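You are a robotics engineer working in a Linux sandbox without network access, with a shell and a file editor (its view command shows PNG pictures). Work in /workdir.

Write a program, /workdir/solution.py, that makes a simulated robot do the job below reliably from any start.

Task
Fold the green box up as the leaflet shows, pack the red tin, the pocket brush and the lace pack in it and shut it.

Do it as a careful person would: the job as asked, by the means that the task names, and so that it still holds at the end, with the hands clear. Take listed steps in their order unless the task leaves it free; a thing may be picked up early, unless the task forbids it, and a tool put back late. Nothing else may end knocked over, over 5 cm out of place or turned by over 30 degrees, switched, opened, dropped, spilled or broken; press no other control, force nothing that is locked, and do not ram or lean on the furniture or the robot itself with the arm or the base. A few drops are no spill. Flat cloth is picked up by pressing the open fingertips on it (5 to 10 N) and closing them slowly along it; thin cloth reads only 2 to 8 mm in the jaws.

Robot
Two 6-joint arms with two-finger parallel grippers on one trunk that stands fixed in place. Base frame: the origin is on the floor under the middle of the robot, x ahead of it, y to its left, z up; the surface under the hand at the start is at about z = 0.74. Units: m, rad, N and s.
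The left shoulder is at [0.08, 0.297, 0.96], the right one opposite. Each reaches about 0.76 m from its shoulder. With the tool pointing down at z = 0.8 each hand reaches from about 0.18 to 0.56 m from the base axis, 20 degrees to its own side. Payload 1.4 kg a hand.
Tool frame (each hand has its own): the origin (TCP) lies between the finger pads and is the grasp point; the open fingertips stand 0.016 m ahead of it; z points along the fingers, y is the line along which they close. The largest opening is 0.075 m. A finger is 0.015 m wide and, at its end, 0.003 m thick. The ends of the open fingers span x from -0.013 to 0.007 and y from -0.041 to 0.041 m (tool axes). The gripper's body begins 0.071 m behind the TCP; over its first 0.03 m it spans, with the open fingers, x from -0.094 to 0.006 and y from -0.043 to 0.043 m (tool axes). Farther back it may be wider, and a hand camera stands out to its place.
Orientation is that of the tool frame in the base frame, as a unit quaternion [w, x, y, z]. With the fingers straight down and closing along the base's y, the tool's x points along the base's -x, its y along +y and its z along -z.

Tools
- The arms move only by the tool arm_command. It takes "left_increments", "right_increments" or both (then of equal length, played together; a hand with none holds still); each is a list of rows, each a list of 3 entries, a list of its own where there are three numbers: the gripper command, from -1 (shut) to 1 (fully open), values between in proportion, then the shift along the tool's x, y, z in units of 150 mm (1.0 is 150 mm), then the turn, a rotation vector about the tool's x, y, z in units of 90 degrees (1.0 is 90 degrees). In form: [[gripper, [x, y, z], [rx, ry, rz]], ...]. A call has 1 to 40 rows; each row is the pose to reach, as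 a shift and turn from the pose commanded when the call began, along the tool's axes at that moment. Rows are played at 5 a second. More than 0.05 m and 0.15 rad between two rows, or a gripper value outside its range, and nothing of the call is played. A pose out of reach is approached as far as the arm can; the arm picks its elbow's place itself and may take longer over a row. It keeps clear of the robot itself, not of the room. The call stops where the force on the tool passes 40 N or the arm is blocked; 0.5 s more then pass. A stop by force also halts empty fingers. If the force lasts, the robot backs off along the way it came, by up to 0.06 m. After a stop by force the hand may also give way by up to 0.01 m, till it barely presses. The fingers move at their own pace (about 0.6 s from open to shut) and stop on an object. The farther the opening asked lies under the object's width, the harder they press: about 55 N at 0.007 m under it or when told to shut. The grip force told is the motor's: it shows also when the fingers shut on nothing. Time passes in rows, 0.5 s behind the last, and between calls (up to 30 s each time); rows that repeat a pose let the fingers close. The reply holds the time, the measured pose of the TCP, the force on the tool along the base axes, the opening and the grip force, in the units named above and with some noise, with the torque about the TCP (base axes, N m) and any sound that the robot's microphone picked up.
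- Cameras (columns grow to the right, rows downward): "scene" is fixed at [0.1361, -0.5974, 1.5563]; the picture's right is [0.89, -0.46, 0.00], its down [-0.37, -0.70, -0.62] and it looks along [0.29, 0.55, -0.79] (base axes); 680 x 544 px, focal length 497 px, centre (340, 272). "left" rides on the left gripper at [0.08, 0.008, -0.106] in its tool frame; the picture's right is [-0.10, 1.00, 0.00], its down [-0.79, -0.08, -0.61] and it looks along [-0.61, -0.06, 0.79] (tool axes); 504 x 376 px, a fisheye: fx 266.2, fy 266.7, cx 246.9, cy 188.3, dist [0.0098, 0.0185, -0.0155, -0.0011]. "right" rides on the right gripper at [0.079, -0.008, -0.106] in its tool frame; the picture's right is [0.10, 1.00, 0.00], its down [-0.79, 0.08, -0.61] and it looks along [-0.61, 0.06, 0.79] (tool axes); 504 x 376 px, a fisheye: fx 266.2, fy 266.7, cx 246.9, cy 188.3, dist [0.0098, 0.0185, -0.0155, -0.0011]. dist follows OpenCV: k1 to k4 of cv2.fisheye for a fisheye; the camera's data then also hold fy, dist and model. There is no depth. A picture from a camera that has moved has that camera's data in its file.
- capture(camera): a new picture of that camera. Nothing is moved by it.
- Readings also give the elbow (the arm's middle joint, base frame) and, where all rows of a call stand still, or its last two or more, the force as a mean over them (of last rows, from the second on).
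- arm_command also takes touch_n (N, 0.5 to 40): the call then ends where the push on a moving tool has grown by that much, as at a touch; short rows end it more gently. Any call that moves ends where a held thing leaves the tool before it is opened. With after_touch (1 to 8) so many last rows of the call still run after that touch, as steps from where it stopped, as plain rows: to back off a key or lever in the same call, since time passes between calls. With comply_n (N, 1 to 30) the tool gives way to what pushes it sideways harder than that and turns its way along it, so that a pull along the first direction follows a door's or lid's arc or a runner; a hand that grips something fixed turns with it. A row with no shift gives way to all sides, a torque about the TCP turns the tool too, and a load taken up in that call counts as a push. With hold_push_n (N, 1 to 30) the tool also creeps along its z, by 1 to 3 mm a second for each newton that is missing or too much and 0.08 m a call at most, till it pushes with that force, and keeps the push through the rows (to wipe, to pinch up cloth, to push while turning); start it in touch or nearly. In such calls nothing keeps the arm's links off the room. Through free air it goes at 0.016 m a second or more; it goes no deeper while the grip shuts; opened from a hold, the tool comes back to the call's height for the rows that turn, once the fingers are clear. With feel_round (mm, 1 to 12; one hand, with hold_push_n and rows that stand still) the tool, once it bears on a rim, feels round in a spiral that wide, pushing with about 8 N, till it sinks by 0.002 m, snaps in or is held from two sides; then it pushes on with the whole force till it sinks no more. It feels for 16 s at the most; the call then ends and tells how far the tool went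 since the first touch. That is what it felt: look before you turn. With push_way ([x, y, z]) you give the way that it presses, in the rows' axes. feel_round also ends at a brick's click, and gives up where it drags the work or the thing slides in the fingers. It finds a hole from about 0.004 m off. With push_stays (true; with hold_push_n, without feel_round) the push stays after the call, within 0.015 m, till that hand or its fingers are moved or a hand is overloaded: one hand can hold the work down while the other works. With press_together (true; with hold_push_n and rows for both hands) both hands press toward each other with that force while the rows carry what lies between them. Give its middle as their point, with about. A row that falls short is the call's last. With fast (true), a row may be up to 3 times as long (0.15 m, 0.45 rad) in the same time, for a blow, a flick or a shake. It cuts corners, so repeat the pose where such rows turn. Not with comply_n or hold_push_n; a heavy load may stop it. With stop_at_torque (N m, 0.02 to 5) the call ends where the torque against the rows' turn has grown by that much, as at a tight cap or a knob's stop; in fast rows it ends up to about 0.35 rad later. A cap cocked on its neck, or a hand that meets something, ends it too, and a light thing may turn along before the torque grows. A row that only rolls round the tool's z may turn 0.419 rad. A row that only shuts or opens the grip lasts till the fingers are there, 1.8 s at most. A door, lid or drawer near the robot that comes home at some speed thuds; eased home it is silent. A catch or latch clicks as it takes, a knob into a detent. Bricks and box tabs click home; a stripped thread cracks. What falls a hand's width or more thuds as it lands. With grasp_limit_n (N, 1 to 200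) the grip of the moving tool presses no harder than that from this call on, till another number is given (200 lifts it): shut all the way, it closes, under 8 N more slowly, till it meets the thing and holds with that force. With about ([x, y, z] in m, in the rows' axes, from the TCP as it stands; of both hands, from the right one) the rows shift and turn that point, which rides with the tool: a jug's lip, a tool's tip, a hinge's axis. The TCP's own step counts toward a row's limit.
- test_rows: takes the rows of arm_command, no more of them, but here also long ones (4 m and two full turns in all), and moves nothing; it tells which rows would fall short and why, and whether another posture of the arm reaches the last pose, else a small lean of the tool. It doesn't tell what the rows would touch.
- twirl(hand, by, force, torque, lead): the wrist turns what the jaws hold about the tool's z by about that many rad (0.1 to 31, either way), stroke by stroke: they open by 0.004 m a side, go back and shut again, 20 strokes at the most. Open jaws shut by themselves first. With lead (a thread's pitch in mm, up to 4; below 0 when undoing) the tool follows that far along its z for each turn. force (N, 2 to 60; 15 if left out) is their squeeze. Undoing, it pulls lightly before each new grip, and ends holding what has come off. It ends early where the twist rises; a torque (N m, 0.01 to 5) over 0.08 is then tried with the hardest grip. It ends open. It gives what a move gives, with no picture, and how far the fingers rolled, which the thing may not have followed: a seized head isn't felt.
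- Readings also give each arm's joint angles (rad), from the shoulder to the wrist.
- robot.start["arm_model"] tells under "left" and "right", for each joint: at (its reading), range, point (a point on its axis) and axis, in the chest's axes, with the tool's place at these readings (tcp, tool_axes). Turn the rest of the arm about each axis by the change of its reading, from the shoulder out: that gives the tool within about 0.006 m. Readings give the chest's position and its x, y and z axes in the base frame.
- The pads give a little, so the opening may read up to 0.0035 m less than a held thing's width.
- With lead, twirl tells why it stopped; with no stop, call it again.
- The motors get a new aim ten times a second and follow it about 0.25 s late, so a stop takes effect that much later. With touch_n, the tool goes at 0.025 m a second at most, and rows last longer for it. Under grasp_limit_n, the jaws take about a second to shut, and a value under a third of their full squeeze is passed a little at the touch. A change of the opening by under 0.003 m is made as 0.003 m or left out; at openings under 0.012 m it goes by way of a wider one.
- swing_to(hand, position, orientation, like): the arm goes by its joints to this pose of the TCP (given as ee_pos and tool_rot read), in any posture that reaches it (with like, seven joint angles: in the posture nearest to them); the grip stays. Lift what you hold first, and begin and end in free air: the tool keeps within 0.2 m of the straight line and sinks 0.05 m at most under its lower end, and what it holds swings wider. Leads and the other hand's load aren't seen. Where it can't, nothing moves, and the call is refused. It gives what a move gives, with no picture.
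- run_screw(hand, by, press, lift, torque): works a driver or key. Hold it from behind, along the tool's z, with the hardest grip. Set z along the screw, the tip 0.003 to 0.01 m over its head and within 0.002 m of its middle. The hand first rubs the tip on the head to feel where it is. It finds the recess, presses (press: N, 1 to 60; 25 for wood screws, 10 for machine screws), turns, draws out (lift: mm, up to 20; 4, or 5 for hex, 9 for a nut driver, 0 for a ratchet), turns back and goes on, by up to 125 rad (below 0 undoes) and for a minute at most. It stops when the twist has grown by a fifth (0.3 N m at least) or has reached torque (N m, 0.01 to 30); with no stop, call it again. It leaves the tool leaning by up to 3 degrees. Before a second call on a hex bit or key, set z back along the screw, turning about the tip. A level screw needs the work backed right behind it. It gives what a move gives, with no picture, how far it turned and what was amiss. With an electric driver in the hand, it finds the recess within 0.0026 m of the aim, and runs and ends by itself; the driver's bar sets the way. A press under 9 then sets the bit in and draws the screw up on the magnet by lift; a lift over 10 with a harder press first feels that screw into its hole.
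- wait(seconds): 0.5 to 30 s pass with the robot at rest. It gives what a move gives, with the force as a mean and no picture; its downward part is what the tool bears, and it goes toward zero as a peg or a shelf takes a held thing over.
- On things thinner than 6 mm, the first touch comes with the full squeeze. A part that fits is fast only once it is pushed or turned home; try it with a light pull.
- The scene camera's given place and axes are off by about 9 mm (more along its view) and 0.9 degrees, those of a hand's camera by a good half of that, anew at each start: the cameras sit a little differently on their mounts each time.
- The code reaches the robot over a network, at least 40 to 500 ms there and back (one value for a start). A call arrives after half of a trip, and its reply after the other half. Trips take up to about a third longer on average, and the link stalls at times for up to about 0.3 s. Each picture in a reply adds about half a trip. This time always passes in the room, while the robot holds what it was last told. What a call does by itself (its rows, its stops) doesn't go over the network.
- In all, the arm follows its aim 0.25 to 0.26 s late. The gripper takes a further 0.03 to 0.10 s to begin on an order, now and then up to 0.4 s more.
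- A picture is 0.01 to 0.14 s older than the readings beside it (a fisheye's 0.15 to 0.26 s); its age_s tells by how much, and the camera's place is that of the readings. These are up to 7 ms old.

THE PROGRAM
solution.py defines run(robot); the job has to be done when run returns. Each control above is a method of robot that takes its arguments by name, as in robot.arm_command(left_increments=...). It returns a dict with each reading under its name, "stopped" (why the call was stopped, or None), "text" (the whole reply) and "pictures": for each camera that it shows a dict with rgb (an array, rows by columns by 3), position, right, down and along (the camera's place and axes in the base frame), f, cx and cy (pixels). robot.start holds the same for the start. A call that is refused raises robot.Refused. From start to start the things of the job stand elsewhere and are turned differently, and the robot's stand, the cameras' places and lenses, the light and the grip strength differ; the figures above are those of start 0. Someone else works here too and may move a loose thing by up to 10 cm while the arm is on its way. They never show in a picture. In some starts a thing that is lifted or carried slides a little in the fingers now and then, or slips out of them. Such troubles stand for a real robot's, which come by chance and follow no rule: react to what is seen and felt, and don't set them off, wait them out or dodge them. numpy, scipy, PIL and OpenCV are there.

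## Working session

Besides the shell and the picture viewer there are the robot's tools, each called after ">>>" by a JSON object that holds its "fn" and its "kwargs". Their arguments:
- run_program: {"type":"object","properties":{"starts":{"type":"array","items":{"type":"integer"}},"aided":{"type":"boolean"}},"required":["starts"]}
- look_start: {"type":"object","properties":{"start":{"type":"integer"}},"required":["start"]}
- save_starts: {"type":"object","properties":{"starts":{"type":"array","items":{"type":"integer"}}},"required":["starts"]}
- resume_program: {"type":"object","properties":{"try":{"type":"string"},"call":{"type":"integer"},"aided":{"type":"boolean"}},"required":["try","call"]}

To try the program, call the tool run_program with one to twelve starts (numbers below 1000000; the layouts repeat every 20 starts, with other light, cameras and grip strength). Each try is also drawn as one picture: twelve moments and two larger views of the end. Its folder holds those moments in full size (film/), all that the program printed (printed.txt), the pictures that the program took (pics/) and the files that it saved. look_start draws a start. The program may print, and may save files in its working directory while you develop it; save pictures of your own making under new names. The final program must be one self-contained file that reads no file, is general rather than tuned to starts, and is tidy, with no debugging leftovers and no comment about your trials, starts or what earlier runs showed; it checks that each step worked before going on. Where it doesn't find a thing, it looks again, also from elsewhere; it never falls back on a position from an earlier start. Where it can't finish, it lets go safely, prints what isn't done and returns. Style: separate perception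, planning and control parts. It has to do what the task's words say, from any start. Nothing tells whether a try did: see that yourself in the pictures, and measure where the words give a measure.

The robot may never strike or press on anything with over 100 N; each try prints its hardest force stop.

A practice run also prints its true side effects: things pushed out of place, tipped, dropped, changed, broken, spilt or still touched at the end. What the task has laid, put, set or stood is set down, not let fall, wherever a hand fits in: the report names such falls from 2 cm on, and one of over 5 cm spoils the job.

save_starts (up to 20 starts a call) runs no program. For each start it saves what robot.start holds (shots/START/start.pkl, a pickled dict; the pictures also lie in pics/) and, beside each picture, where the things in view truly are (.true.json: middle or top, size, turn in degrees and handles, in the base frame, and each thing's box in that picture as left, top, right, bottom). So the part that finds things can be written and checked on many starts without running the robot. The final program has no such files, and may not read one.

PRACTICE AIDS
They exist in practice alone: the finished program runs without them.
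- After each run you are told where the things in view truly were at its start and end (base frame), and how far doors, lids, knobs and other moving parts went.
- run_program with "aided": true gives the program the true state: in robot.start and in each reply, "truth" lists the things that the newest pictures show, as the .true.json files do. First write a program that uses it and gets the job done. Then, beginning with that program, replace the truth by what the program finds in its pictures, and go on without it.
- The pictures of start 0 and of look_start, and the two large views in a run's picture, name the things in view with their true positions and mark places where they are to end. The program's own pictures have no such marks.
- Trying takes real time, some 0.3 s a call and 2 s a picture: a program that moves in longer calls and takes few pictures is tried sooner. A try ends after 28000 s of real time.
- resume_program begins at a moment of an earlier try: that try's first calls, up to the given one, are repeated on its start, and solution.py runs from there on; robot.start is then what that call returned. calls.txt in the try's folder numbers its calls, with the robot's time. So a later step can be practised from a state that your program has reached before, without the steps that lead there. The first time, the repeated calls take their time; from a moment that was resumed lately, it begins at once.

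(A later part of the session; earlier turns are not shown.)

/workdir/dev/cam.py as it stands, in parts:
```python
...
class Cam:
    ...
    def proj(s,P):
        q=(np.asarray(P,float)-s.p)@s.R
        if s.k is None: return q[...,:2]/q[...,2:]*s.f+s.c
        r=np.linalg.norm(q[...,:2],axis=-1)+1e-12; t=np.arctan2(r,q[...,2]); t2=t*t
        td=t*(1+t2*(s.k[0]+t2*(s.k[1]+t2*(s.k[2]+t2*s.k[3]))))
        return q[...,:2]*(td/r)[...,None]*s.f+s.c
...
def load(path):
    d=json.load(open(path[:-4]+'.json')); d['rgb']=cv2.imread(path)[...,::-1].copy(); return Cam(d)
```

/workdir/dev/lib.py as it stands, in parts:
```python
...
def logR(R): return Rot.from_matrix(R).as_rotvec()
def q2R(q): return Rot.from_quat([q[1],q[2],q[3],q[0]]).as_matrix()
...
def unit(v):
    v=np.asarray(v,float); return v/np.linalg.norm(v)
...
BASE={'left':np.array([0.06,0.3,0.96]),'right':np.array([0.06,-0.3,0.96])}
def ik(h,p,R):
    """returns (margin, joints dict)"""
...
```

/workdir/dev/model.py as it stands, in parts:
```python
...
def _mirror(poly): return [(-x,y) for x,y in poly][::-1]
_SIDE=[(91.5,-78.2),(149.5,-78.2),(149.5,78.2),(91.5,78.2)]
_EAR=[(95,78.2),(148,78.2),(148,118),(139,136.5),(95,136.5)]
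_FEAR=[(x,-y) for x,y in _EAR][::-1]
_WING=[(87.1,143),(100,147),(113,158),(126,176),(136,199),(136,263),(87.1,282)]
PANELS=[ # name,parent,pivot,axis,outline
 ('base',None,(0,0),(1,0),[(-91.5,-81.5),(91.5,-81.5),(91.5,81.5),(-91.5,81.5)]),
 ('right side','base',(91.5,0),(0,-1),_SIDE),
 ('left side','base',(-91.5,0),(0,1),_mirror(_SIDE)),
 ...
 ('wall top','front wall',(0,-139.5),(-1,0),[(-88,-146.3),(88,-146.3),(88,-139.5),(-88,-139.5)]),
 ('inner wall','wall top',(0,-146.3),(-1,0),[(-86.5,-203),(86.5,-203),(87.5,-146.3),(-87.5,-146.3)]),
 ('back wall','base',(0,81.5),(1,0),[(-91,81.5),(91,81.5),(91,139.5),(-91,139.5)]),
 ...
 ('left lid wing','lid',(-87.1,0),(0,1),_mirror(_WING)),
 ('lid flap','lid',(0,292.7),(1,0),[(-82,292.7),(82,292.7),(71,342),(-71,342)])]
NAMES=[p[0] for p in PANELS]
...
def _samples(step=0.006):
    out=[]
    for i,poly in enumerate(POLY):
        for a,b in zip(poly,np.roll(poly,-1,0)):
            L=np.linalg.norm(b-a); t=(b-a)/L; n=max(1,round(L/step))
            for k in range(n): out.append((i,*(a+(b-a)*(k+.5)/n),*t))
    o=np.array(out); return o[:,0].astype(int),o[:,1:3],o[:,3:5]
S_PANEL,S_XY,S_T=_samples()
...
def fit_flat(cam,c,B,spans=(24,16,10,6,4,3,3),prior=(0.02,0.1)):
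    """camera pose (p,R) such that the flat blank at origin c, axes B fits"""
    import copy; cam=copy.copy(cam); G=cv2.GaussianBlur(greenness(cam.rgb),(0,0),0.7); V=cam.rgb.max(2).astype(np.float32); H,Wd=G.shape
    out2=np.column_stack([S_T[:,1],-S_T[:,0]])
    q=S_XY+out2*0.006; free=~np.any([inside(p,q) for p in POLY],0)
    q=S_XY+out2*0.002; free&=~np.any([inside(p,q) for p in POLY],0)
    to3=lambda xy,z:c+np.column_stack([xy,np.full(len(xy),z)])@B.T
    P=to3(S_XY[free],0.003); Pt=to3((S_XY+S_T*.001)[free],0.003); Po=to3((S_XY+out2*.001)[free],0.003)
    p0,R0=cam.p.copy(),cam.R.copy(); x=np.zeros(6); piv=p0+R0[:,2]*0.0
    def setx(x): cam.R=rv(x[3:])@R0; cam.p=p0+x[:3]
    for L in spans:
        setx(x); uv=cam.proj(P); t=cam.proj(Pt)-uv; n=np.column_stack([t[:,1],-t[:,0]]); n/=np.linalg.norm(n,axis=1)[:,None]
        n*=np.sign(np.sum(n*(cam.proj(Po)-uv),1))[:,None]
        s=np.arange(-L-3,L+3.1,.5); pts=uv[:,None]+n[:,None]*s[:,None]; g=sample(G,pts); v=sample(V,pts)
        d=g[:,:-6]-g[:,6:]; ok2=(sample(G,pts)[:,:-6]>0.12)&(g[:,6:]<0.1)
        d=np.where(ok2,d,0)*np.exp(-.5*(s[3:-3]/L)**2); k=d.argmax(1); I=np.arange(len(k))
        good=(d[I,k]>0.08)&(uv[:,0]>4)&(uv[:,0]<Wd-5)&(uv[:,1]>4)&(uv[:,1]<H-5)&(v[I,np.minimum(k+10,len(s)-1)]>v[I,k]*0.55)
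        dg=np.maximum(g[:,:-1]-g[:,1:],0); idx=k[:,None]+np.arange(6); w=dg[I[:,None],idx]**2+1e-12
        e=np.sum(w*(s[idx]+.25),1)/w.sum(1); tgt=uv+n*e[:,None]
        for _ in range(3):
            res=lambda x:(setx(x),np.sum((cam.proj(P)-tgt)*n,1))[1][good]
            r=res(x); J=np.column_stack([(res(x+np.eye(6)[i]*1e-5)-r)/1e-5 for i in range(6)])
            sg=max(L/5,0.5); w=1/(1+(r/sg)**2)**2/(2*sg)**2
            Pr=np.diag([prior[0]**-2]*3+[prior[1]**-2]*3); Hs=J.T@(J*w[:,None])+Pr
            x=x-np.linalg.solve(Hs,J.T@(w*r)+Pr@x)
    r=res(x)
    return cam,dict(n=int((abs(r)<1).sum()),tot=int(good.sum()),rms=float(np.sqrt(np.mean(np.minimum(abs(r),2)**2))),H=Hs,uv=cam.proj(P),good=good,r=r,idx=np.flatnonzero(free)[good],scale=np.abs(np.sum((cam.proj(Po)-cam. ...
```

```bash
cd /workdir; cat > dev/a3.py <<'E'
import pickle,sys
for f in('lib','cam','model'): exec(open(f'/workdir/dev/{f}.py').read())
np.set_printoptions(precision=1,suppress=True,linewidth=200)
for run in ('004_start14','004_start13'):
    log,am=pickle.load(open(f'/workdir/runs/{run}/log.pkl','rb')); ims=[]
    for e in log:
        c0=Cam(e['pic']); c1,i=fit_flat(c0,e['c'],e['B'],spans=(40,30,24,16,10,6,4,3,3))
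        R=q2R(e['rot']); p=np.array(e['p']); dR=c1.R@c0.R.T; tp=c1.p+dR@(p-c0.p)
        e['fit']=(c1.p,c1.R,i)
        if run.endswith('14'): print(e['h'][0],i['n'],i['tot'],round(i['rms'],2),'dtcp',(tp-p)*1000,'drot',np.degrees(logR(dR)),'lag',(p-e['cmd'][0])*1000, np.degrees(logR(R@e['cmd'][1].T)))
        im=e['pic']['rgb'][...,::-1].copy()
        for u,g in zip(i['uv'],i['good']): cv2.circle(im,(int(u[0]*16),int(u[1]*16)),16,(0,0,255) if g else (255,0,0),-1,shift=4)
        ims.append(cv2.resize(im,(378,282)))
    pickle.dump((log,am),open(f'/workdir/runs/{run}/fit.pkl','wb'))
cv2.imwrite('/workdir/v/m.png',np.vstack([np.hstack(ims[i:i+4]) for i in (0,4,16)]))
E
time python3 dev/a3.py
```

```text
r 116 117 0.33 dtcp [-0.8 -1.   6.1] drot [ 2.  -1.  -0.7] lag [1.9 1.  2.8] [-0.4 -0.3 -0. ]
r 137 153 0.59 dtcp [-7.2 -3.4  2.2] drot [ 1.6 -0.9 -1.2] lag [ 0.7  0.9 -1.3] [ 0.3 -0.  -0.3]
r 180 231 0.7 dtcp [-4.   8.5  5.6] drot [ 1.4 -2.  -1.1] lag [ 0.6 -0.3 -0.9] [-0.3 -0.   0.4]
r 110 117 0.41 dtcp [-7.2 -3.4  1. ] drot [ 1.5 -0.9 -2. ] lag [-0.1 -5.1  4.4] [ 0.9 -1.5 -4.6]
r 168 184 0.55 dtcp [-4.7  8.9  5.1] drot [ 1.1 -2.  -1.3] lag [-15.8 -10.3   0.5] [ 0.2 -1.  -4.1]
r 164 192 0.68 dtcp [-5.9  4.5  6.8] drot [ 1.8 -1.6 -0.6] lag [ -4.9 -11.    6.4] [ 0.9 -1.4 -4.2]
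r 122 138 0.58 dtcp [-0.3  3.6 10.6] drot [ 1.4 -1.9 -1. ] lag [-14.1 -11.5   3. ] [ 0.7 -1.6 -4.5]
r 122 143 0.69 dtcp [-5.8 -2.1  7.1] drot [ 1.2 -0.8 -1.4] lag [-12.7 -10.8   2. ] [ 0.7 -0.8 -4.8]
r 125 127 0.38 dtcp [-6.6 -4.2  5.3] drot [ 2.3 -0.4  0.5] lag [ -3.9 -11.2   3.9] [-0.7 -1.3 -1.8]
r 96 104 0.49 dtcp [-3.4  3.1  4.1] drot [ 2.3 -1.3 -0.5] lag [ -7.6 -10.6   8. ] [-0.3 -1.6 -2. ]
r 184 214 0.59 dtcp [-4.3  3.3 11.5] drot [ 0.9 -2.  -1.5] lag [ -1.2 -14.    6.3] [-0.6 -1.7 -1.9]
r 114 125 0.48 dtcp [-5.3  8.6  7. ] drot [ 1.8 -1.8  0.1] lag [ -6.7 -11.9   6.8] [-0.5 -1.  -1.8]
r 138 143 0.41 dtcp [-1.9  6.9  1.1] drot [ 1.5 -2.4 -0.8] lag [ -4.7 -11.1   4.2] [-0.6 -1.6 -1.8]
r 114 127 0.5 dtcp [ 2.4 -6.   3.9] drot [ 0.9  0.2 -1.1] lag [ -5.6 -11.1   6.1] [-0.9 -1.6 -1.8]
r 133 164 0.66 dtcp [-5.5 -0.6  3.8] drot [ 1.9 -1.  -1.6] lag [ -6.7 -11.7   6.5] [-0.6 -1.2 -1.8]
r 100 108 0.54 dtcp [-1.3  3.3 10.1] drot [ 0.7 -1.1 -1.6] lag [ -9.3 -14.    6.1] [-0.8 -0.8 -1.7]
l 183 207 0.62 dtcp [  5.6  12.8 -14. ] drot [2.8 2.5 2.3] lag [1.3 1.5 2. ] [-0.4  0.   0.2]
l 181 211 0.66 dtcp [ 11.7  12.1 -18.8] drot [3.  2.5 2.1] lag [ 1.5 -0.1 -1.9] [ 0.3 -0.1 -0.2]
l 166 175 0.5 dtcp [ 15.9  13.9 -21.3] drot [3.  2.2 1.4] lag [-0.7 -1.3  3.5] [-0.4  0.1 -0.1]
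l 165 176 0.41 dtcp [  3.6  11.8 -17.3] drot [3.3 1.8 2.2] lag [-0.6 -0.7 -3. ] [0.1 0.6 0.2]
l 111 139 0.82 dtcp [  3.4  10.4 -10.5] drot [3.3 2.4 2.8] lag [ 0.4 -1.3  1.8] [ 0.1 -0.3 -0.1]
l 169 180 0.54 dtcp [  5.   17.  -18.4] drot [3.8 2.7 2.1] lag [ 0.1  2.1 -3.1] [0.4 0.  0.6]
l 194 218 0.64 dtcp [  1.4   8.7 -10.2] drot [2.9 2.9 2.1] lag [-0.1 -0.7  0.8] [ 0.  -0.7 -0.4]
l 167 180 0.53 dtcp [  0.4  10.8 -15.4] drot [2.8 3.  2. ] lag [-2.1  0.2 -3.8] [ 0.4  0.5 -0.1]
l 160 173 0.56 dtcp [ 11.1   6.7 -11.5] drot [3.8 4.3 2.7] lag [-1.1 -0.  -3.4] [ 0.5  0.2 -0. ]
l 87 93 0.42 dtcp [10.1 13.7 -8.9] drot [3.6 2.6 3.3] lag [-1.8 -1.6  3.8] [-0.3  0.3 -0.1]
l 189 189 0.32 dtcp [  4.   13.2 -15.2] drot [3.1 3.  2. ] lag [-2.7 -1.  -3.5] [0.3 0.1 0.2]
l 116 134 0.64 dtcp [  7.8   7.9 -13.8] drot [3.8 4.  2.4] lag [-2.5  0.8 -4.9] [ 0.7 -0.  -0.3]
l 172 174 0.32 dtcp [ 2.   8.2 -9.7] drot [2.8 3.5 2.1] lag [-3.3 -1.9 -1.9] [ 0.1  0.6 -0.1]
l 149 152 0.4 dtcp [  5.8  16.9 -21.2] drot [3.2 3.  1.9] lag [-0.6  0.9 -5.1] [ 0.3  0.4 -0.1]
l 210 245 0.7 dtcp [  2.    8.3 -12. ] drot [2.7 3.1 2. ] lag [-1.1 -0.7 -2.6] [ 0.3  0.2 -0.4]
l 100 121 0.79 dtcp [ 10.9  23.2 -18.4] drot [3.1 1.  2.6] lag [-0.6  0.8  0.7] [-0.2  0.4  0.2]
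real	0m2.942s
user	0m2.708s
sys	0m0.229s
```

View /workdir/v/m.png

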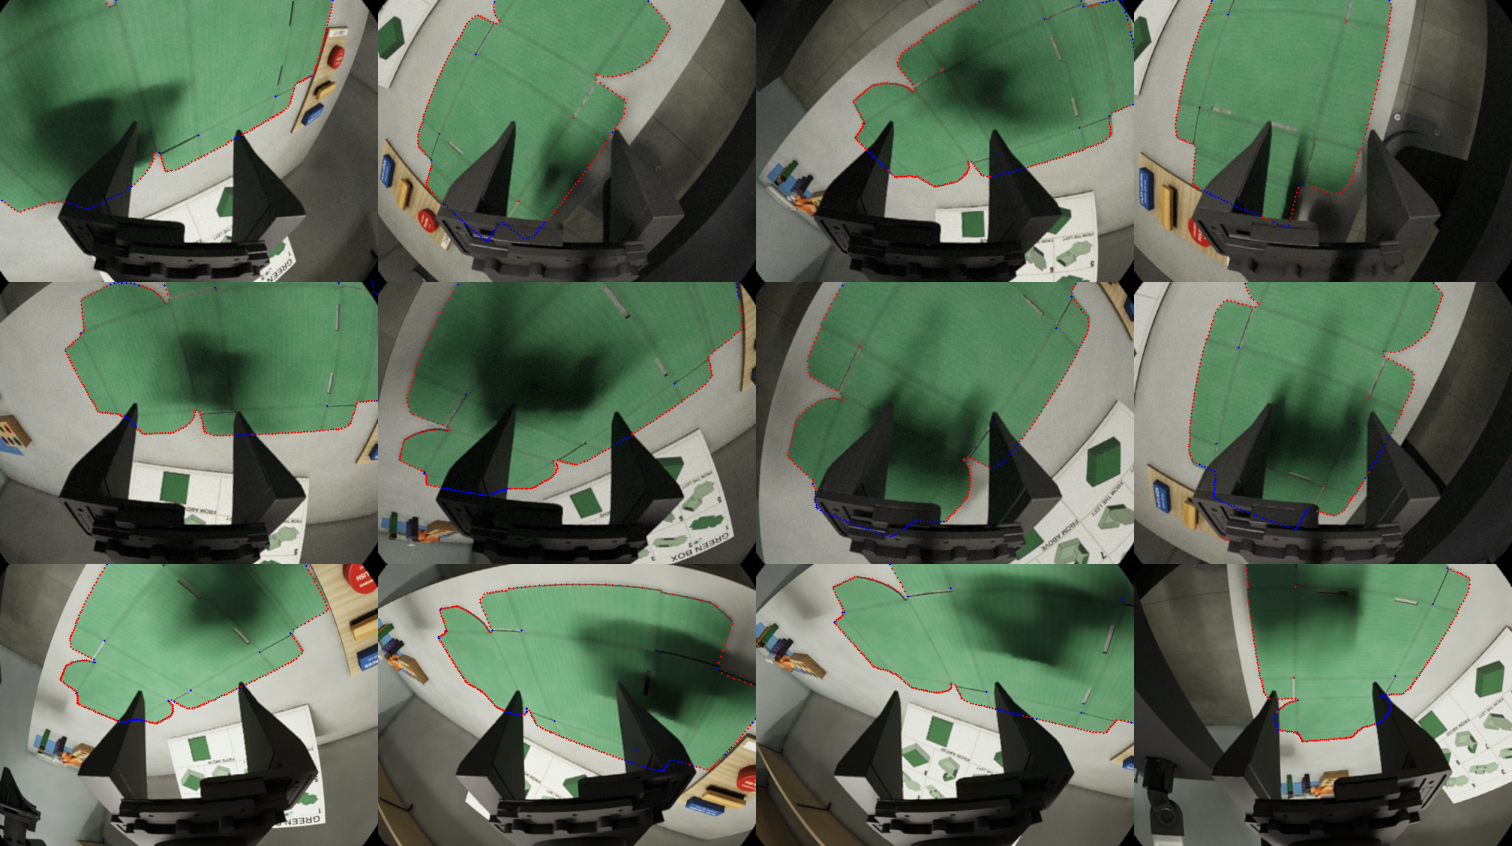

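```bash
cd /workdir; cat > dev/a4.py <<'E'
import pickle,sys
for f in('lib','cam','model'): exec(open(f'/workdir/dev/{f}.py').read())
np.set_printoptions(precision=2,suppress=True,linewidth=200)
def axes(h,p,R):
    m,j=ik(h,p,R); S,E,P4,W=j['pts']; er=np.array([math.cos(j['az']),math.sin(j['az']),0]); n=np.array([-er[1],er[0],0]); u=unit(W-P4)
    A=[np.array([0,0,1.]),n,n,n,np.cross(u,n),R[:,2]]; Pt=[BASE[h],S,E,P4,W,W]
    ms=[(1.5,(S+E)/2),(1.0,(E+P4)/2),(0.45,P4),(0.4,W),(0.7,W+R@[0.005,0,0.07])]
    tau=[sum(mm*np.cross(c-Pt[i],[0,0,-9.81])@A[i] for mm,c in ms[[0,0,1,3,4,4][i]:]) for i in range(6)]
    return A,Pt,np.array(tau),j
for run in ('004_start14','004_start13'):
  log,am=pickle.load(open(f'/workdir/runs/{run}/fit.pkl','rb'))
  for h in('right','left'):
    L=[e for e in log if e['h']==h]
    for variant in ('off','off+grav','off+grav+dir','off+grav+sg'):
        rows=[];ys=[];Ws=[];prev=None;Js=[]
        for e in L:
            c0=Cam(e['pic']); p=np.array(e['p']);R=q2R(e['rot']); A,Pt,tau,j=axes(h,p,R)
            q=np.array([j[k] for k in('az','q1','q3','q4','dl','roll')]); dq=np.sign(q-prev) if prev is not None else q*0; prev=q
            J=np.array([np.r_[np.cross(a,c0.p-pt),a] for a,pt in zip(A,Pt)]).T; Js.append(J)
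            M=np.block([[R,np.zeros((3,3))],[np.zeros((3,3)),R]])
            cols=[J,M,np.r_[np.cross([0,0,1],c0.p-e['c']),0,0,1][:,None],np.eye(6)[:,:2]]; sig=[.03]*6+[.005]*3+[.01]*3+[.005,.0005,.0005]
            if 'grav' in variant: cols.append(J*tau); sig+=[.02]*6
            if 'dir' in variant: cols.append(J*dq); sig+=[.01]*6
            if 'sg' in variant: cols.append(J*np.tanh(tau/.05)); sig+=[.01]*6
            rows.append(np.hstack(cols)); ys.append(np.r_[e['fit'][0]-c0.p,logR(e['fit'][1]@c0.R.T)])
            Ws.append(np.linalg.inv(np.linalg.inv(e['fit'][2]['H'])*4+np.diag([.0005]*3+[.002]*3)**2))
        H=sum(r.T@w@r for r,w in zip(rows,Ws))+np.diag(np.array(sig)**-2.); x=np.linalg.solve(H,sum(r.T@w@y for r,w,y in zip(rows,Ws,ys)))
        res=np.array([y-r@x for r,y in zip(rows,ys)])
        rt=np.array([r[:3]+np.cross(r[3:],np.array(e['p'])-e['pic']['position']) for r,e in zip(res,L)])
        print(run[4:],h,variant,'rms tcp',rt.std(0)*1000,np.degrees(res[:,3:].std(0)),'\n   off',np.degrees(x[:6]),'cam',x[6:9]*1000,np.degrees(x[9:12]),'|',np.degrees(x[15:]))
E
python3 dev/a4.py
```

```text
start14 right off rms tcp [2.33 1.91 1.74] [0.33 0.44 0.31] 
   off [-0.15 -0.74  0.79 -1.06  0.8   1.26] cam [ 5.83 -0.19 -6.25] [-0.73 -0.31  0.15] | []
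start14 right off+grav rms tcp [2.38 1.99 1.72] [0.38 0.43 0.3 ] 
   off [-0.18 -1.47  0.68 -0.82  0.81  1.18] cam [ 5.81  0.18 -5.12] [-0.75 -0.32  0.13] | [0.   0.07 0.03 0.54 0.23 0.28]
start14 right off+grav+dir rms tcp [2.43 1.9  1.86] [0.35 0.45 0.28] 
   off [-0.17 -1.35  0.45 -0.77  0.8   1.19] cam [ 5.78 -0.02 -5.29] [-0.77 -0.33  0.14] | [ 0.    0.06  0.07  0.36 -0.04  0.18 -0.09 -0.02 -0.03 -0.12 -0.1  -0.  ]
start14 right off+grav+sg rms tcp [2.37 1.9  1.76] [0.39 0.42 0.29] 
   off [-0.17 -1.27  0.66 -0.75  0.8   1.24] cam [ 5.79  0.11 -4.96] [-0.74 -0.37  0.14] | [ 0.    0.07  0.01  0.31 -0.66  0.06  0.   -0.14  0.07  0.09  0.19  0.32]
start14 left off rms tcp [1.76 2.59 1.97] [0.32 0.55 0.36] 
   off [ 1.57  1.3  -1.17  4.13  0.21 -1.04] cam [-1.49 -0.66  8.3 ] [ 0.3  -0.27 -0.1 ] | []
start14 left off+grav rms tcp [1.82 2.49 1.96] [0.38 0.57 0.36] 
   off [ 1.57  0.51 -1.39  4.01  0.23 -1.09] cam [-1.87 -0.19 11.52] [ 0.31 -0.29 -0.12] | [0.   0.03 0.06 1.03 0.04 0.32]
start14 left off+grav+dir rms tcp [1.83 2.36 1.87] [0.37 0.57 0.35] 
   off [ 1.55  1.21 -0.39  3.77  0.22 -1.07] cam [-1.99 -0.1  10.  ] [ 0.31 -0.26 -0.12] | [ 0.   -0.02 -0.12  0.99  0.15  0.26 -0.09  0.   -0.09  0.01 -0.06  0.04]
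start14 left off+grav+sg rms tcp [1.82 2.51 1.95] [0.38 0.6  0.35] 
   off [ 1.58  0.42 -1.23  3.8   0.18 -1.07] cam [-1.81 -0.13 11.7 ] [ 0.31 -0.29 -0.12] | [ 0.    0.03  0.06  0.98 -0.55  0.05  0.    0.05 -0.14  0.27  0.16  0.24]
start13 right off rms tcp [1.95 2.49 1.69] [0.3  0.36 0.27] 
   off [ 0.51 -0.22  0.03  0.49 -2.03  2.52] cam [ 4.52 -0.45 -1.18] [-0.02  0.59  0.3 ] | []
start13 right off+grav rms tcp [1.94 2.52 1.61] [0.34 0.35 0.26] 
   off [ 0.53 -0.78  0.23  0.84 -2.06  2.49] cam [ 4.37 -0.18  0.96] [-0.06  0.6   0.29] | [ 0.    0.04 -0.09  0.81  0.22 -0.09]
start13 right off+grav+dir rms tcp [1.99 2.38 1.62] [0.31 0.37 0.26] 
   off [ 0.55 -0.57  0.02  0.8  -2.07  2.5 ] cam [ 4.45 -0.5   0.36] [-0.09  0.6   0.29] | [ 0.    0.03 -0.05  0.55  0.05 -0.14 -0.09  0.01  0.04 -0.06 -0.09 -0.01]
start13 right off+grav+sg rms tcp [1.91 2.49 1.64] [0.34 0.35 0.27] 
   off [ 0.54 -0.76  0.32  0.92 -2.08  2.49] cam [ 4.28 -0.16  1.29] [-0.04  0.59  0.28] | [ 0.    0.04 -0.13  0.65 -0.5  -0.03  0.   -0.08  0.04  0.09  0.17 -0.14]
start13 left off rms tcp [2.1  2.07 1.5 ] [0.15 0.41 0.3 ] 
   off [ 0.57  1.13 -0.97  1.73 -0.14  0.69] cam [ 8.1  -3.12 -8.9 ] [-0.45 -0.28  0.19] | []
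start13 left off+grav rms tcp [1.65 2.06 1.51] [0.19 0.39 0.31] 
   off [ 0.62  0.43 -1.17  1.75 -0.2   0.78] cam [ 8.13 -3.12 -5.41] [-0.49 -0.3   0.2 ] | [0.   0.02 0.05 0.88 0.45 0.5 ]
start13 left off+grav+dir rms tcp [1.42 1.74 1.52] [0.2  0.37 0.3 ] 
   off [ 0.58  0.54 -0.39  1.58 -0.14  0.74] cam [ 7.98 -3.1  -6.4 ] [-0.45 -0.34  0.19] | [ 0.    0.03 -0.12  1.11 -0.21  0.52 -0.13 -0.04 -0.03  0.1  -0.13  0.05]
start13 left off+grav+sg rms tcp [1.67 2.04 1.51] [0.19 0.38 0.29] 
   off [ 0.62  0.5  -1.22  1.96 -0.18  0.79] cam [ 8.22 -3.16 -5.68] [-0.47 -0.32  0.2 ] | [ 0.    0.02  0.07  0.85  0.51  0.08  0.    0.06 -0.14 -0.22 -0.04  0.37]
```

```bash
cd /workdir; cat > dev/a5.py <<'E'
import pickle,sys,collections
for f in('lib','cam','model'): exec(open(f'/workdir/dev/{f}.py').read())
np.set_printoptions(precision=2,suppress=True,linewidth=200)
rows=[]
E=[]
for run in ('004_start14','004_start13'):
  log,am=pickle.load(open(f'/workdir/runs/{run}/fit.pkl','rb')); E+=log
# edge ids (mirror-merged)
def eid(k):
    i=S_PANEL[k]; poly=POLY[i]*1000; xy=S_XY[k]*1000; best=None
    for a,b in zip(poly,np.roll(poly,-1,0)):
        t=(b-a); L=np.linalg.norm(t); s=(xy-a)@t/L/L; d=np.linalg.norm(a+t*s-xy)
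        if d<.01 and 0<=s<=1:
            a=a.copy();b=b.copy()
            if xy[0]<0: a,b=b*[-1,1],a*[-1,1]; s=1-s
            if NAMES[i]=='inner wall' and abs(t[0])>100: return ('inner',(int(abs(xy[0])//11*11),-203)),0.5
            return (NAMES[i].replace('left','right'),tuple(np.abs(a).round().astype(int).tolist()),tuple(np.abs(b).round().astype(int).tolist())),s
ids={}; data=[]
for e in E:
    cam=Cam(e['pic']); cam.p,cam.R,i=e['fit']; k=i['idx']; o=np.column_stack([S_T[k,1],-S_T[k,0]])
    P=e['c']+np.column_stack([S_XY[k],np.full(len(k),.003)])@e['B'].T; O=np.column_stack([o,0*k])@e['B'].T; T=np.column_stack([S_T[k],0*k])@e['B'].T
    uv=cam.proj(P); t=cam.proj(P+T*.001)-uv; n=np.column_stack([t[:,1],-t[:,0]]); n/=np.linalg.norm(n,axis=1)[:,None]; n*=np.sign(np.sum(n*(cam.proj(P+O*.001)-uv),1))[:,None]
    dn=lambda D:np.sum((cam.proj(P+D)-uv)*n,1)
    Jc=np.column_stack([dn(-np.eye(3)[a]*1e-5)/1e-5 for a in range(3)]+[dn(-np.cross(np.eye(3)[a]*1e-5,P-cam.p))/1e-5 for a in range(3)])
    facing=np.sum((cam.p-P)*O,1)>0; dz=dn(np.array([0,0,-.001]))
    data.append((i['r'],Jc,dn(O*.001),dz*facing,dz*~facing,[eid(x) for x in k]))
    for x,_ in data[-1][-1]: ids.setdefault(x,len(ids))
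N=2*len(ids)+3; H=np.eye(N)*.05; g=np.zeros(N); blocks=[]
for r,Jc,so,d1,d2,ee in data:
    J=np.zeros((len(r),N))
    for j,(x,s) in enumerate(ee): J[j,2*ids[x]]=so[j]*(1-s); J[j,2*ids[x]+1]=so[j]*s
    J[:,-3]=d1;J[:,-2]=d2;J[:,-1]=1; blocks.append((r,Jc,J))
x=np.zeros(N); cur=[b[0] for b in blocks]
for it in range(8):
    H=np.eye(N)*.5; g=np.zeros(N)
    for j,key in enumerate(ids):
        if key[0]=='right side' or key[0]=='lid flap' and key[1][1]==342 and key[2][1]==342: pass
    for (r,Jc,J),rc in zip(blocks,cur):
        w=1/(1+(rc/.7)**2); Pj=np.diag(w)-(Jc*w[:,None])@np.linalg.solve(Jc.T@(Jc*w[:,None]),(Jc*w[:,None]).T)
        H+=J.T@Pj@J; g+=J.T@Pj@r
    x=-np.linalg.solve(H,g); new=[]
    for (r,Jc,J),rc in zip(blocks,cur):
        w=1/(1+(rc/.7)**2); rr=r+J@x; new.append(rr-Jc@np.linalg.solve(Jc.T@(Jc*w[:,None]),Jc.T@(w*rr)))
    cur=new
print('med',np.median(np.abs(np.concatenate([b[0] for b in blocks]))),np.median(np.abs(np.concatenate(cur))),'facing z,nonfacing z,px',x[-3:])
for k,j in sorted(ids.items(),key=str): print(k,x[2*j:2*j+2])
im=E[3]['pic']['rgb'][60:260,150:420,::-1]; im2=E[16]['pic']['rgb'][0:200,200:470,::-1]
cv2.imwrite('/workdir/v/m.png',cv2.resize(np.hstack([im,im2]),None,fx=3,fy=3,interpolation=cv2.INTER_CUBIC))
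E
python3 dev/a5.py
```

```text
med 0.14661230064118252 0.08450013930958121 facing z,nonfacing z,px [ 0.99 -1.01 -0.5 ]
('back wall', (91, 82), (91, 140)) [-0.01 -0.27]
('front wall', (91, 140), (91, 82)) [0.96 0.05]
('inner wall', (86, 203), (88, 146)) [-0.97  0.62]
('inner', (0, -203)) [-0.74 -0.74]
('inner', (11, -203)) [-0.76 -0.76]
('inner', (22, -203)) [-0.76 -0.76]
('inner', (33, -203)) [1.74 1.74]
('inner', (44, -203)) [1.88 1.88]
('inner', (55, -203)) [1.61 1.61]
('inner', (66, -203)) [-0.72 -0.72]
('inner', (77, -203)) [-0.75 -0.75]
('lid flap', (71, 342), (71, 342)) [-1.32 -0.62]
('lid flap', (82, 293), (71, 342)) [-0.37 -1.11]
('lid', (87, 140), (87, 293)) [0.46 0.28]
('lid', (87, 293), (87, 293)) [-1.15 -0.02]
('right back ear', (139, 136), (95, 136)) [0.47 0.6 ]
('right back ear', (148, 118), (139, 136)) [-1.25 -1.43]
('right back ear', (148, 78), (148, 118)) [-1.07 -0.99]
('right front ear', (139, 136), (148, 118)) [-0.99 -0.88]
('right front ear', (148, 118), (148, 78)) [-0.95 -0.94]
('right front ear', (95, 136), (139, 136)) [1.38 1.29]
('right lid wing', (100, 147), (113, 158)) [-1.18 -1.12]
('right lid wing', (113, 158), (126, 176)) [-1.07 -1.3 ]
('right lid wing', (126, 176), (136, 199)) [-1.2   0.08]
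('right lid wing', (136, 199), (136, 263)) [0.26 0.27]
('right lid wing', (136, 263), (87, 282)) [1.7  1.96]
('right lid wing', (87, 143), (100, 147)) [-1.23 -1.02]
('right side', (150, 78), (150, 78)) [-0.68 -0.7 ]
('right side', (150, 78), (92, 78)) [0.02 0.43]
('right side', (92, 78), (150, 78)) [1.15 0.06]
('wall top', (88, 146), (88, 140)) [0.27 0.27]
```

View /workdir/v/m.png

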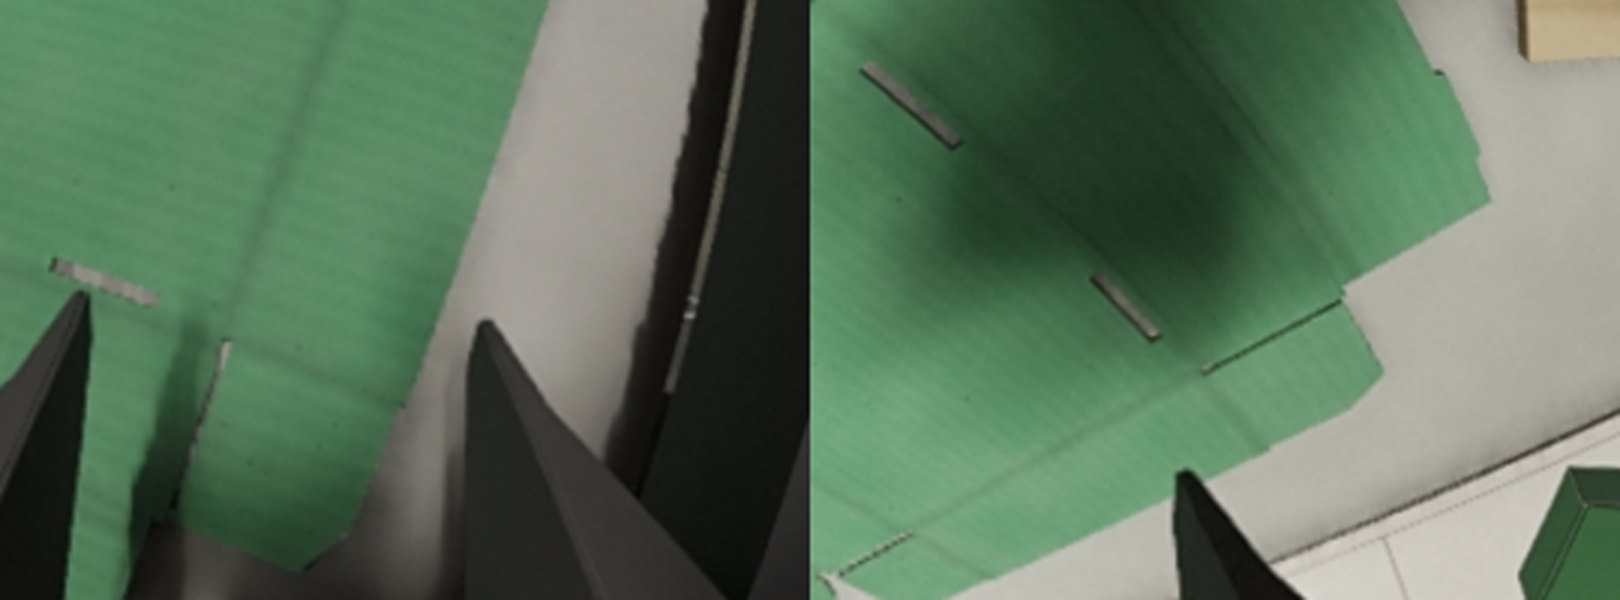

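```bash
cd /workdir; python3 - <<'E'
s=open('dev/model.py').read()
s=s.replace("(149.5,-78.2),(149.5,78.2)","(149.4,-78.2),(149.4,78.2)")
s=s.replace("[(95,78.2),(148,78.2),(148,118),(139,136.5),(95,136.5)]","[(95,78.2),(147.5,78.2),(147.5,117.5),(137.3,137.7),(95,137.7)]")
s=s.replace("[(87.1,143),(100,147),(113,158),(126,176),(136,199),(136,263),(87.1,282)]","[(87.1,144.9),(99.7,148.9),(112.5,159.6),(125.3,177.6),(136.6,199.9),(136.6,266),(87.1,285.3)]")
s=s.replace("[(-86.5,-203),(86.5,-203),(87.5,-146.3),(-87.5,-146.3)]","[(-85.8,-202.4),(85.8,-202.4),(88.3,-146.3),(-88.3,-146.3)]")
s=s.replace("[(-82,292.7),(82,292.7),(71,342),(-71,342)]","[(-82,292.7),(82,292.7),(70.3,342.4),(-70.3,342.4)]")
s=s.replace("o=np.array(out); return","o=np.array(out); o[(o[:,2]<-.2023)&(abs(abs(o[:,1])-.0505)<.0155),2]-=.0026; return")
s=s.replace("""    P=to3(S_XY[free],0.003); Pt=to3((S_XY+S_T*.001)[free],0.003); Po=to3((S_XY+out2*.001)[free],0.003)
""","""    P=to3(S_XY[free],0.003); Pt=to3((S_XY+S_T*.001)[free],0.003); Po=to3((S_XY+out2*.001)[free],0.003)
    dz=np.outer(np.sum((cam.p-P)*(Po-P),1)>0,[0,0,-.002]); P=P+dz;Pt=Pt+dz;Po=Po+dz
""")
s=s.replace("tgt=uv+n*e[:,None]","tgt=uv+n*(e[:,None]+0.5)")
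open('dev/model.py','w').write(s)
E
python3 dev/a3.py | cut -c1-16 | tr '\n' ';'; echo; python3 dev/a4.py | grep -A1 -E 'off rms|dir rms|grav rms' | grep -v '^--'
```

```text
r 122 122 0.14 d;r 152 154 0.26 d;r 232 232 0.18 d;r 117 120 0.36 d;r 183 183 0.17 d;r 189 191 0.23 d;r 140 141 0.21 d;r 140 141 0.26 d;r 126 129 0.27 d;r 104 106 0.23 d;r 215 215 0.18 d;r 121 121 0.17 d;r 142 143 0.2 dt;r 130 132 0.24 d;r 166 166 0.16 d;r 109 109 0.2 dt;l 206 207 0.21 d;l 212 212 0.15 d;l 172 173 0.22 d;l 172 175 0.27 d;l 138 139 0.22 d;l 179 181 0.25 d;l 215 216 0.2 dt;l 196 197 0.24 d;l 174 174 0.17 d;l 91 91 0.16 dtc;l 198 198 0.19 d;l 134 136 0.27 d;l 182 183 0.2 dt;l 150 151 0.18 d;l 244 245 0.2 dt;l 122 122 0.18 d;
start14 right off rms tcp [0.87 1.11 1.21] [0.11 0.3  0.14] 
   off [-0.33 -0.46  0.74 -1.15  0.81  1.08] cam [ 5.57 -0.81 -6.97] [-0.83 -0.25  0.15] | []
start14 right off+grav rms tcp [0.83 1.09 1.04] [0.13 0.27 0.12] 
   off [-0.37 -1.2   0.42 -0.91  0.81  0.98] cam [ 5.55 -0.41 -5.85] [-0.87 -0.26  0.13] | [0.   0.07 0.08 0.57 0.28 0.19]
start14 right off+grav+dir rms tcp [0.93 0.86 1.09] [0.13 0.28 0.07] 
   off [-0.37 -1.08  0.25 -0.92  0.83  1.02] cam [ 5.55 -0.58 -6.16] [-0.85 -0.26  0.14] | [ 0.    0.07  0.1   0.42 -0.06  0.11 -0.11  0.    0.01 -0.05 -0.11 -0.  ]
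start14 left off rms tcp [0.97 1.53 1.16] [0.11 0.14 0.2 ] 
   off [ 1.6   1.13 -0.67  3.69  0.13 -1.19] cam [-2.48 -1.14  8.65] [ 0.2  -0.12 -0.11] | []
start14 left off+grav rms tcp [0.83 1.22 1.1 ] [0.18 0.13 0.21] 
   off [ 1.58  0.73 -1.02  3.55  0.2  -1.28] cam [-2.78 -0.74 10.78] [ 0.18 -0.18 -0.12] | [ 0.    0.01  0.06  0.94 -0.59  0.41]
start14 left off+grav+dir rms tcp [0.8  0.97 0.98] [0.17 0.12 0.21] 
   off [ 1.56  1.45  0.07  3.29  0.16 -1.24] cam [-2.94 -0.59  9.06] [ 0.18 -0.16 -0.12] | [ 0.   -0.03 -0.14  0.9  -0.36  0.19 -0.1  -0.02 -0.1   0.02 -0.03  0.01]
start13 right off rms tcp [0.96 1.27 1.  ] [0.12 0.27 0.17] 
   off [ 0.38 -0.03  0.05  0.38 -2.03  2.39] cam [ 4.29 -1.   -1.95] [-0.13  0.65  0.3 ] | []
start13 right off+grav rms tcp [0.83 1.11 0.87] [0.16 0.25 0.16] 
   off [ 0.38 -0.53 -0.14  0.73 -2.05  2.35] cam [ 4.17 -0.7   0.06] [-0.19  0.64  0.28] | [ 0.    0.03 -0.    0.85  0.22 -0.15]
start13 right off+grav+dir rms tcp [0.77 0.94 0.91] [0.13 0.25 0.15] 
   off [ 0.39 -0.26 -0.35  0.73 -2.03  2.39] cam [ 4.33 -1.07 -0.72] [-0.19  0.63  0.3 ] | [ 0.    0.02  0.01  0.58  0.13 -0.15 -0.11  0.03  0.08 -0.02 -0.05 -0.01]
start13 left off rms tcp [1.12 1.34 0.78] [0.15 0.11 0.16] 
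   off [ 0.63  0.98 -0.44  1.24 -0.25  0.66] cam [ 7.05 -3.39 -8.8 ] [-0.52 -0.14  0.19] | []
start13 left off+grav rms tcp [0.91 1.28 0.7 ] [0.13 0.11 0.16] 
   off [ 0.66  0.49 -0.78  1.22 -0.29  0.74] cam [ 7.07 -3.39 -6.23] [-0.55 -0.16  0.2 ] | [0.   0.01 0.07 0.73 0.17 0.28]
start13 left off+grav+dir rms tcp [0.66 0.79 0.63] [0.11 0.1  0.17] 
   off [ 0.63  0.47  0.07  1.09 -0.25  0.71] cam [ 6.86 -3.37 -7.06] [-0.53 -0.19  0.19] | [ 0.    0.03 -0.11  0.93 -0.32  0.26 -0.12 -0.07 -0.03  0.09 -0.11  0.03]
```

```bash
cd /workdir
python3 - <<'E'
import pickle,sys
for f in('lib','cam','model'): exec(open(f'/workdir/dev/{f}.py').read())
np.set_printoptions(precision=2,suppress=True,linewidth=200)
ims=[]
for i in range(20):
    d=pickle.load(open(f'/workdir/shots/{i}/start.pkl','rb')); o=[]
    for h in('left','right'):
        c=Cam(d['pictures'][h]); p=np.array(d[h+'_ee_pos']);R=q2R(d[h+'_tool_rot']); o+=[R.T@(c.p-p)*1000,R.T@c.R[:,2],c.f[0],c.rgb.shape[:2]]
    if i<7: print(i,*o)
for run in ('004_start14','004_start13'):
    log,am=pickle.load(open(f'/workdir/runs/{run}/fit.pkl','rb'))
    for h in('left','right'):
        m=np.percentile([e['pic']['rgb'] for e in log if e['h']==h],80,axis=0).astype(np.uint8)
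        m=((m/255.)**.6*255).astype(np.uint8)
        ims.append(cv2.resize(m[130:330,50:450,::-1],None,fx=2,fy=2,interpolation=cv2.INTER_CUBIC))
cv2.imwrite('/workdir/v/m.png',np.vstack([np.hstack(ims[:2]),np.hstack(ims[2:])]))
E
```

```text
0 [  79.06    7.25 -105.63] [-0.61 -0.06  0.79] 266.2 (376, 504) [  79.78   -7.5  -106.31] [-0.61  0.06  0.79] 266.2 (376, 504)
1 [  79.3     7.04 -106.07] [-0.61 -0.06  0.79] 266.2 (376, 504) [  80.13   -7.88 -106.02] [-0.61  0.06  0.79] 266.2 (376, 504)
2 [  79.29    7.22 -105.74] [-0.61 -0.06  0.79] 266.2 (376, 504) [  80.02   -7.68 -106.08] [-0.61  0.06  0.79] 266.2 (376, 504)
3 [  79.22    6.99 -105.5 ] [-0.61 -0.06  0.79] 266.2 (376, 504) [  79.93   -7.59 -106.02] [-0.61  0.06  0.79] 266.2 (376, 504)
4 [  79.      6.61 -105.6 ] [-0.61 -0.06  0.79] 266.2 (376, 504) [  79.8    -7.47 -106.13] [-0.61  0.06  0.79] 266.2 (376, 504)
5 [  79.03    7.04 -105.75] [-0.61 -0.06  0.79] 266.2 (376, 504) [  79.89   -7.74 -106.04] [-0.61  0.06  0.79] 266.2 (376, 504)
6 [  78.66    6.92 -105.91] [-0.61 -0.06  0.79] 266.2 (376, 504) [  79.8    -7.77 -106.4 ] [-0.61  0.06  0.79] 266.2 (376, 504)
```

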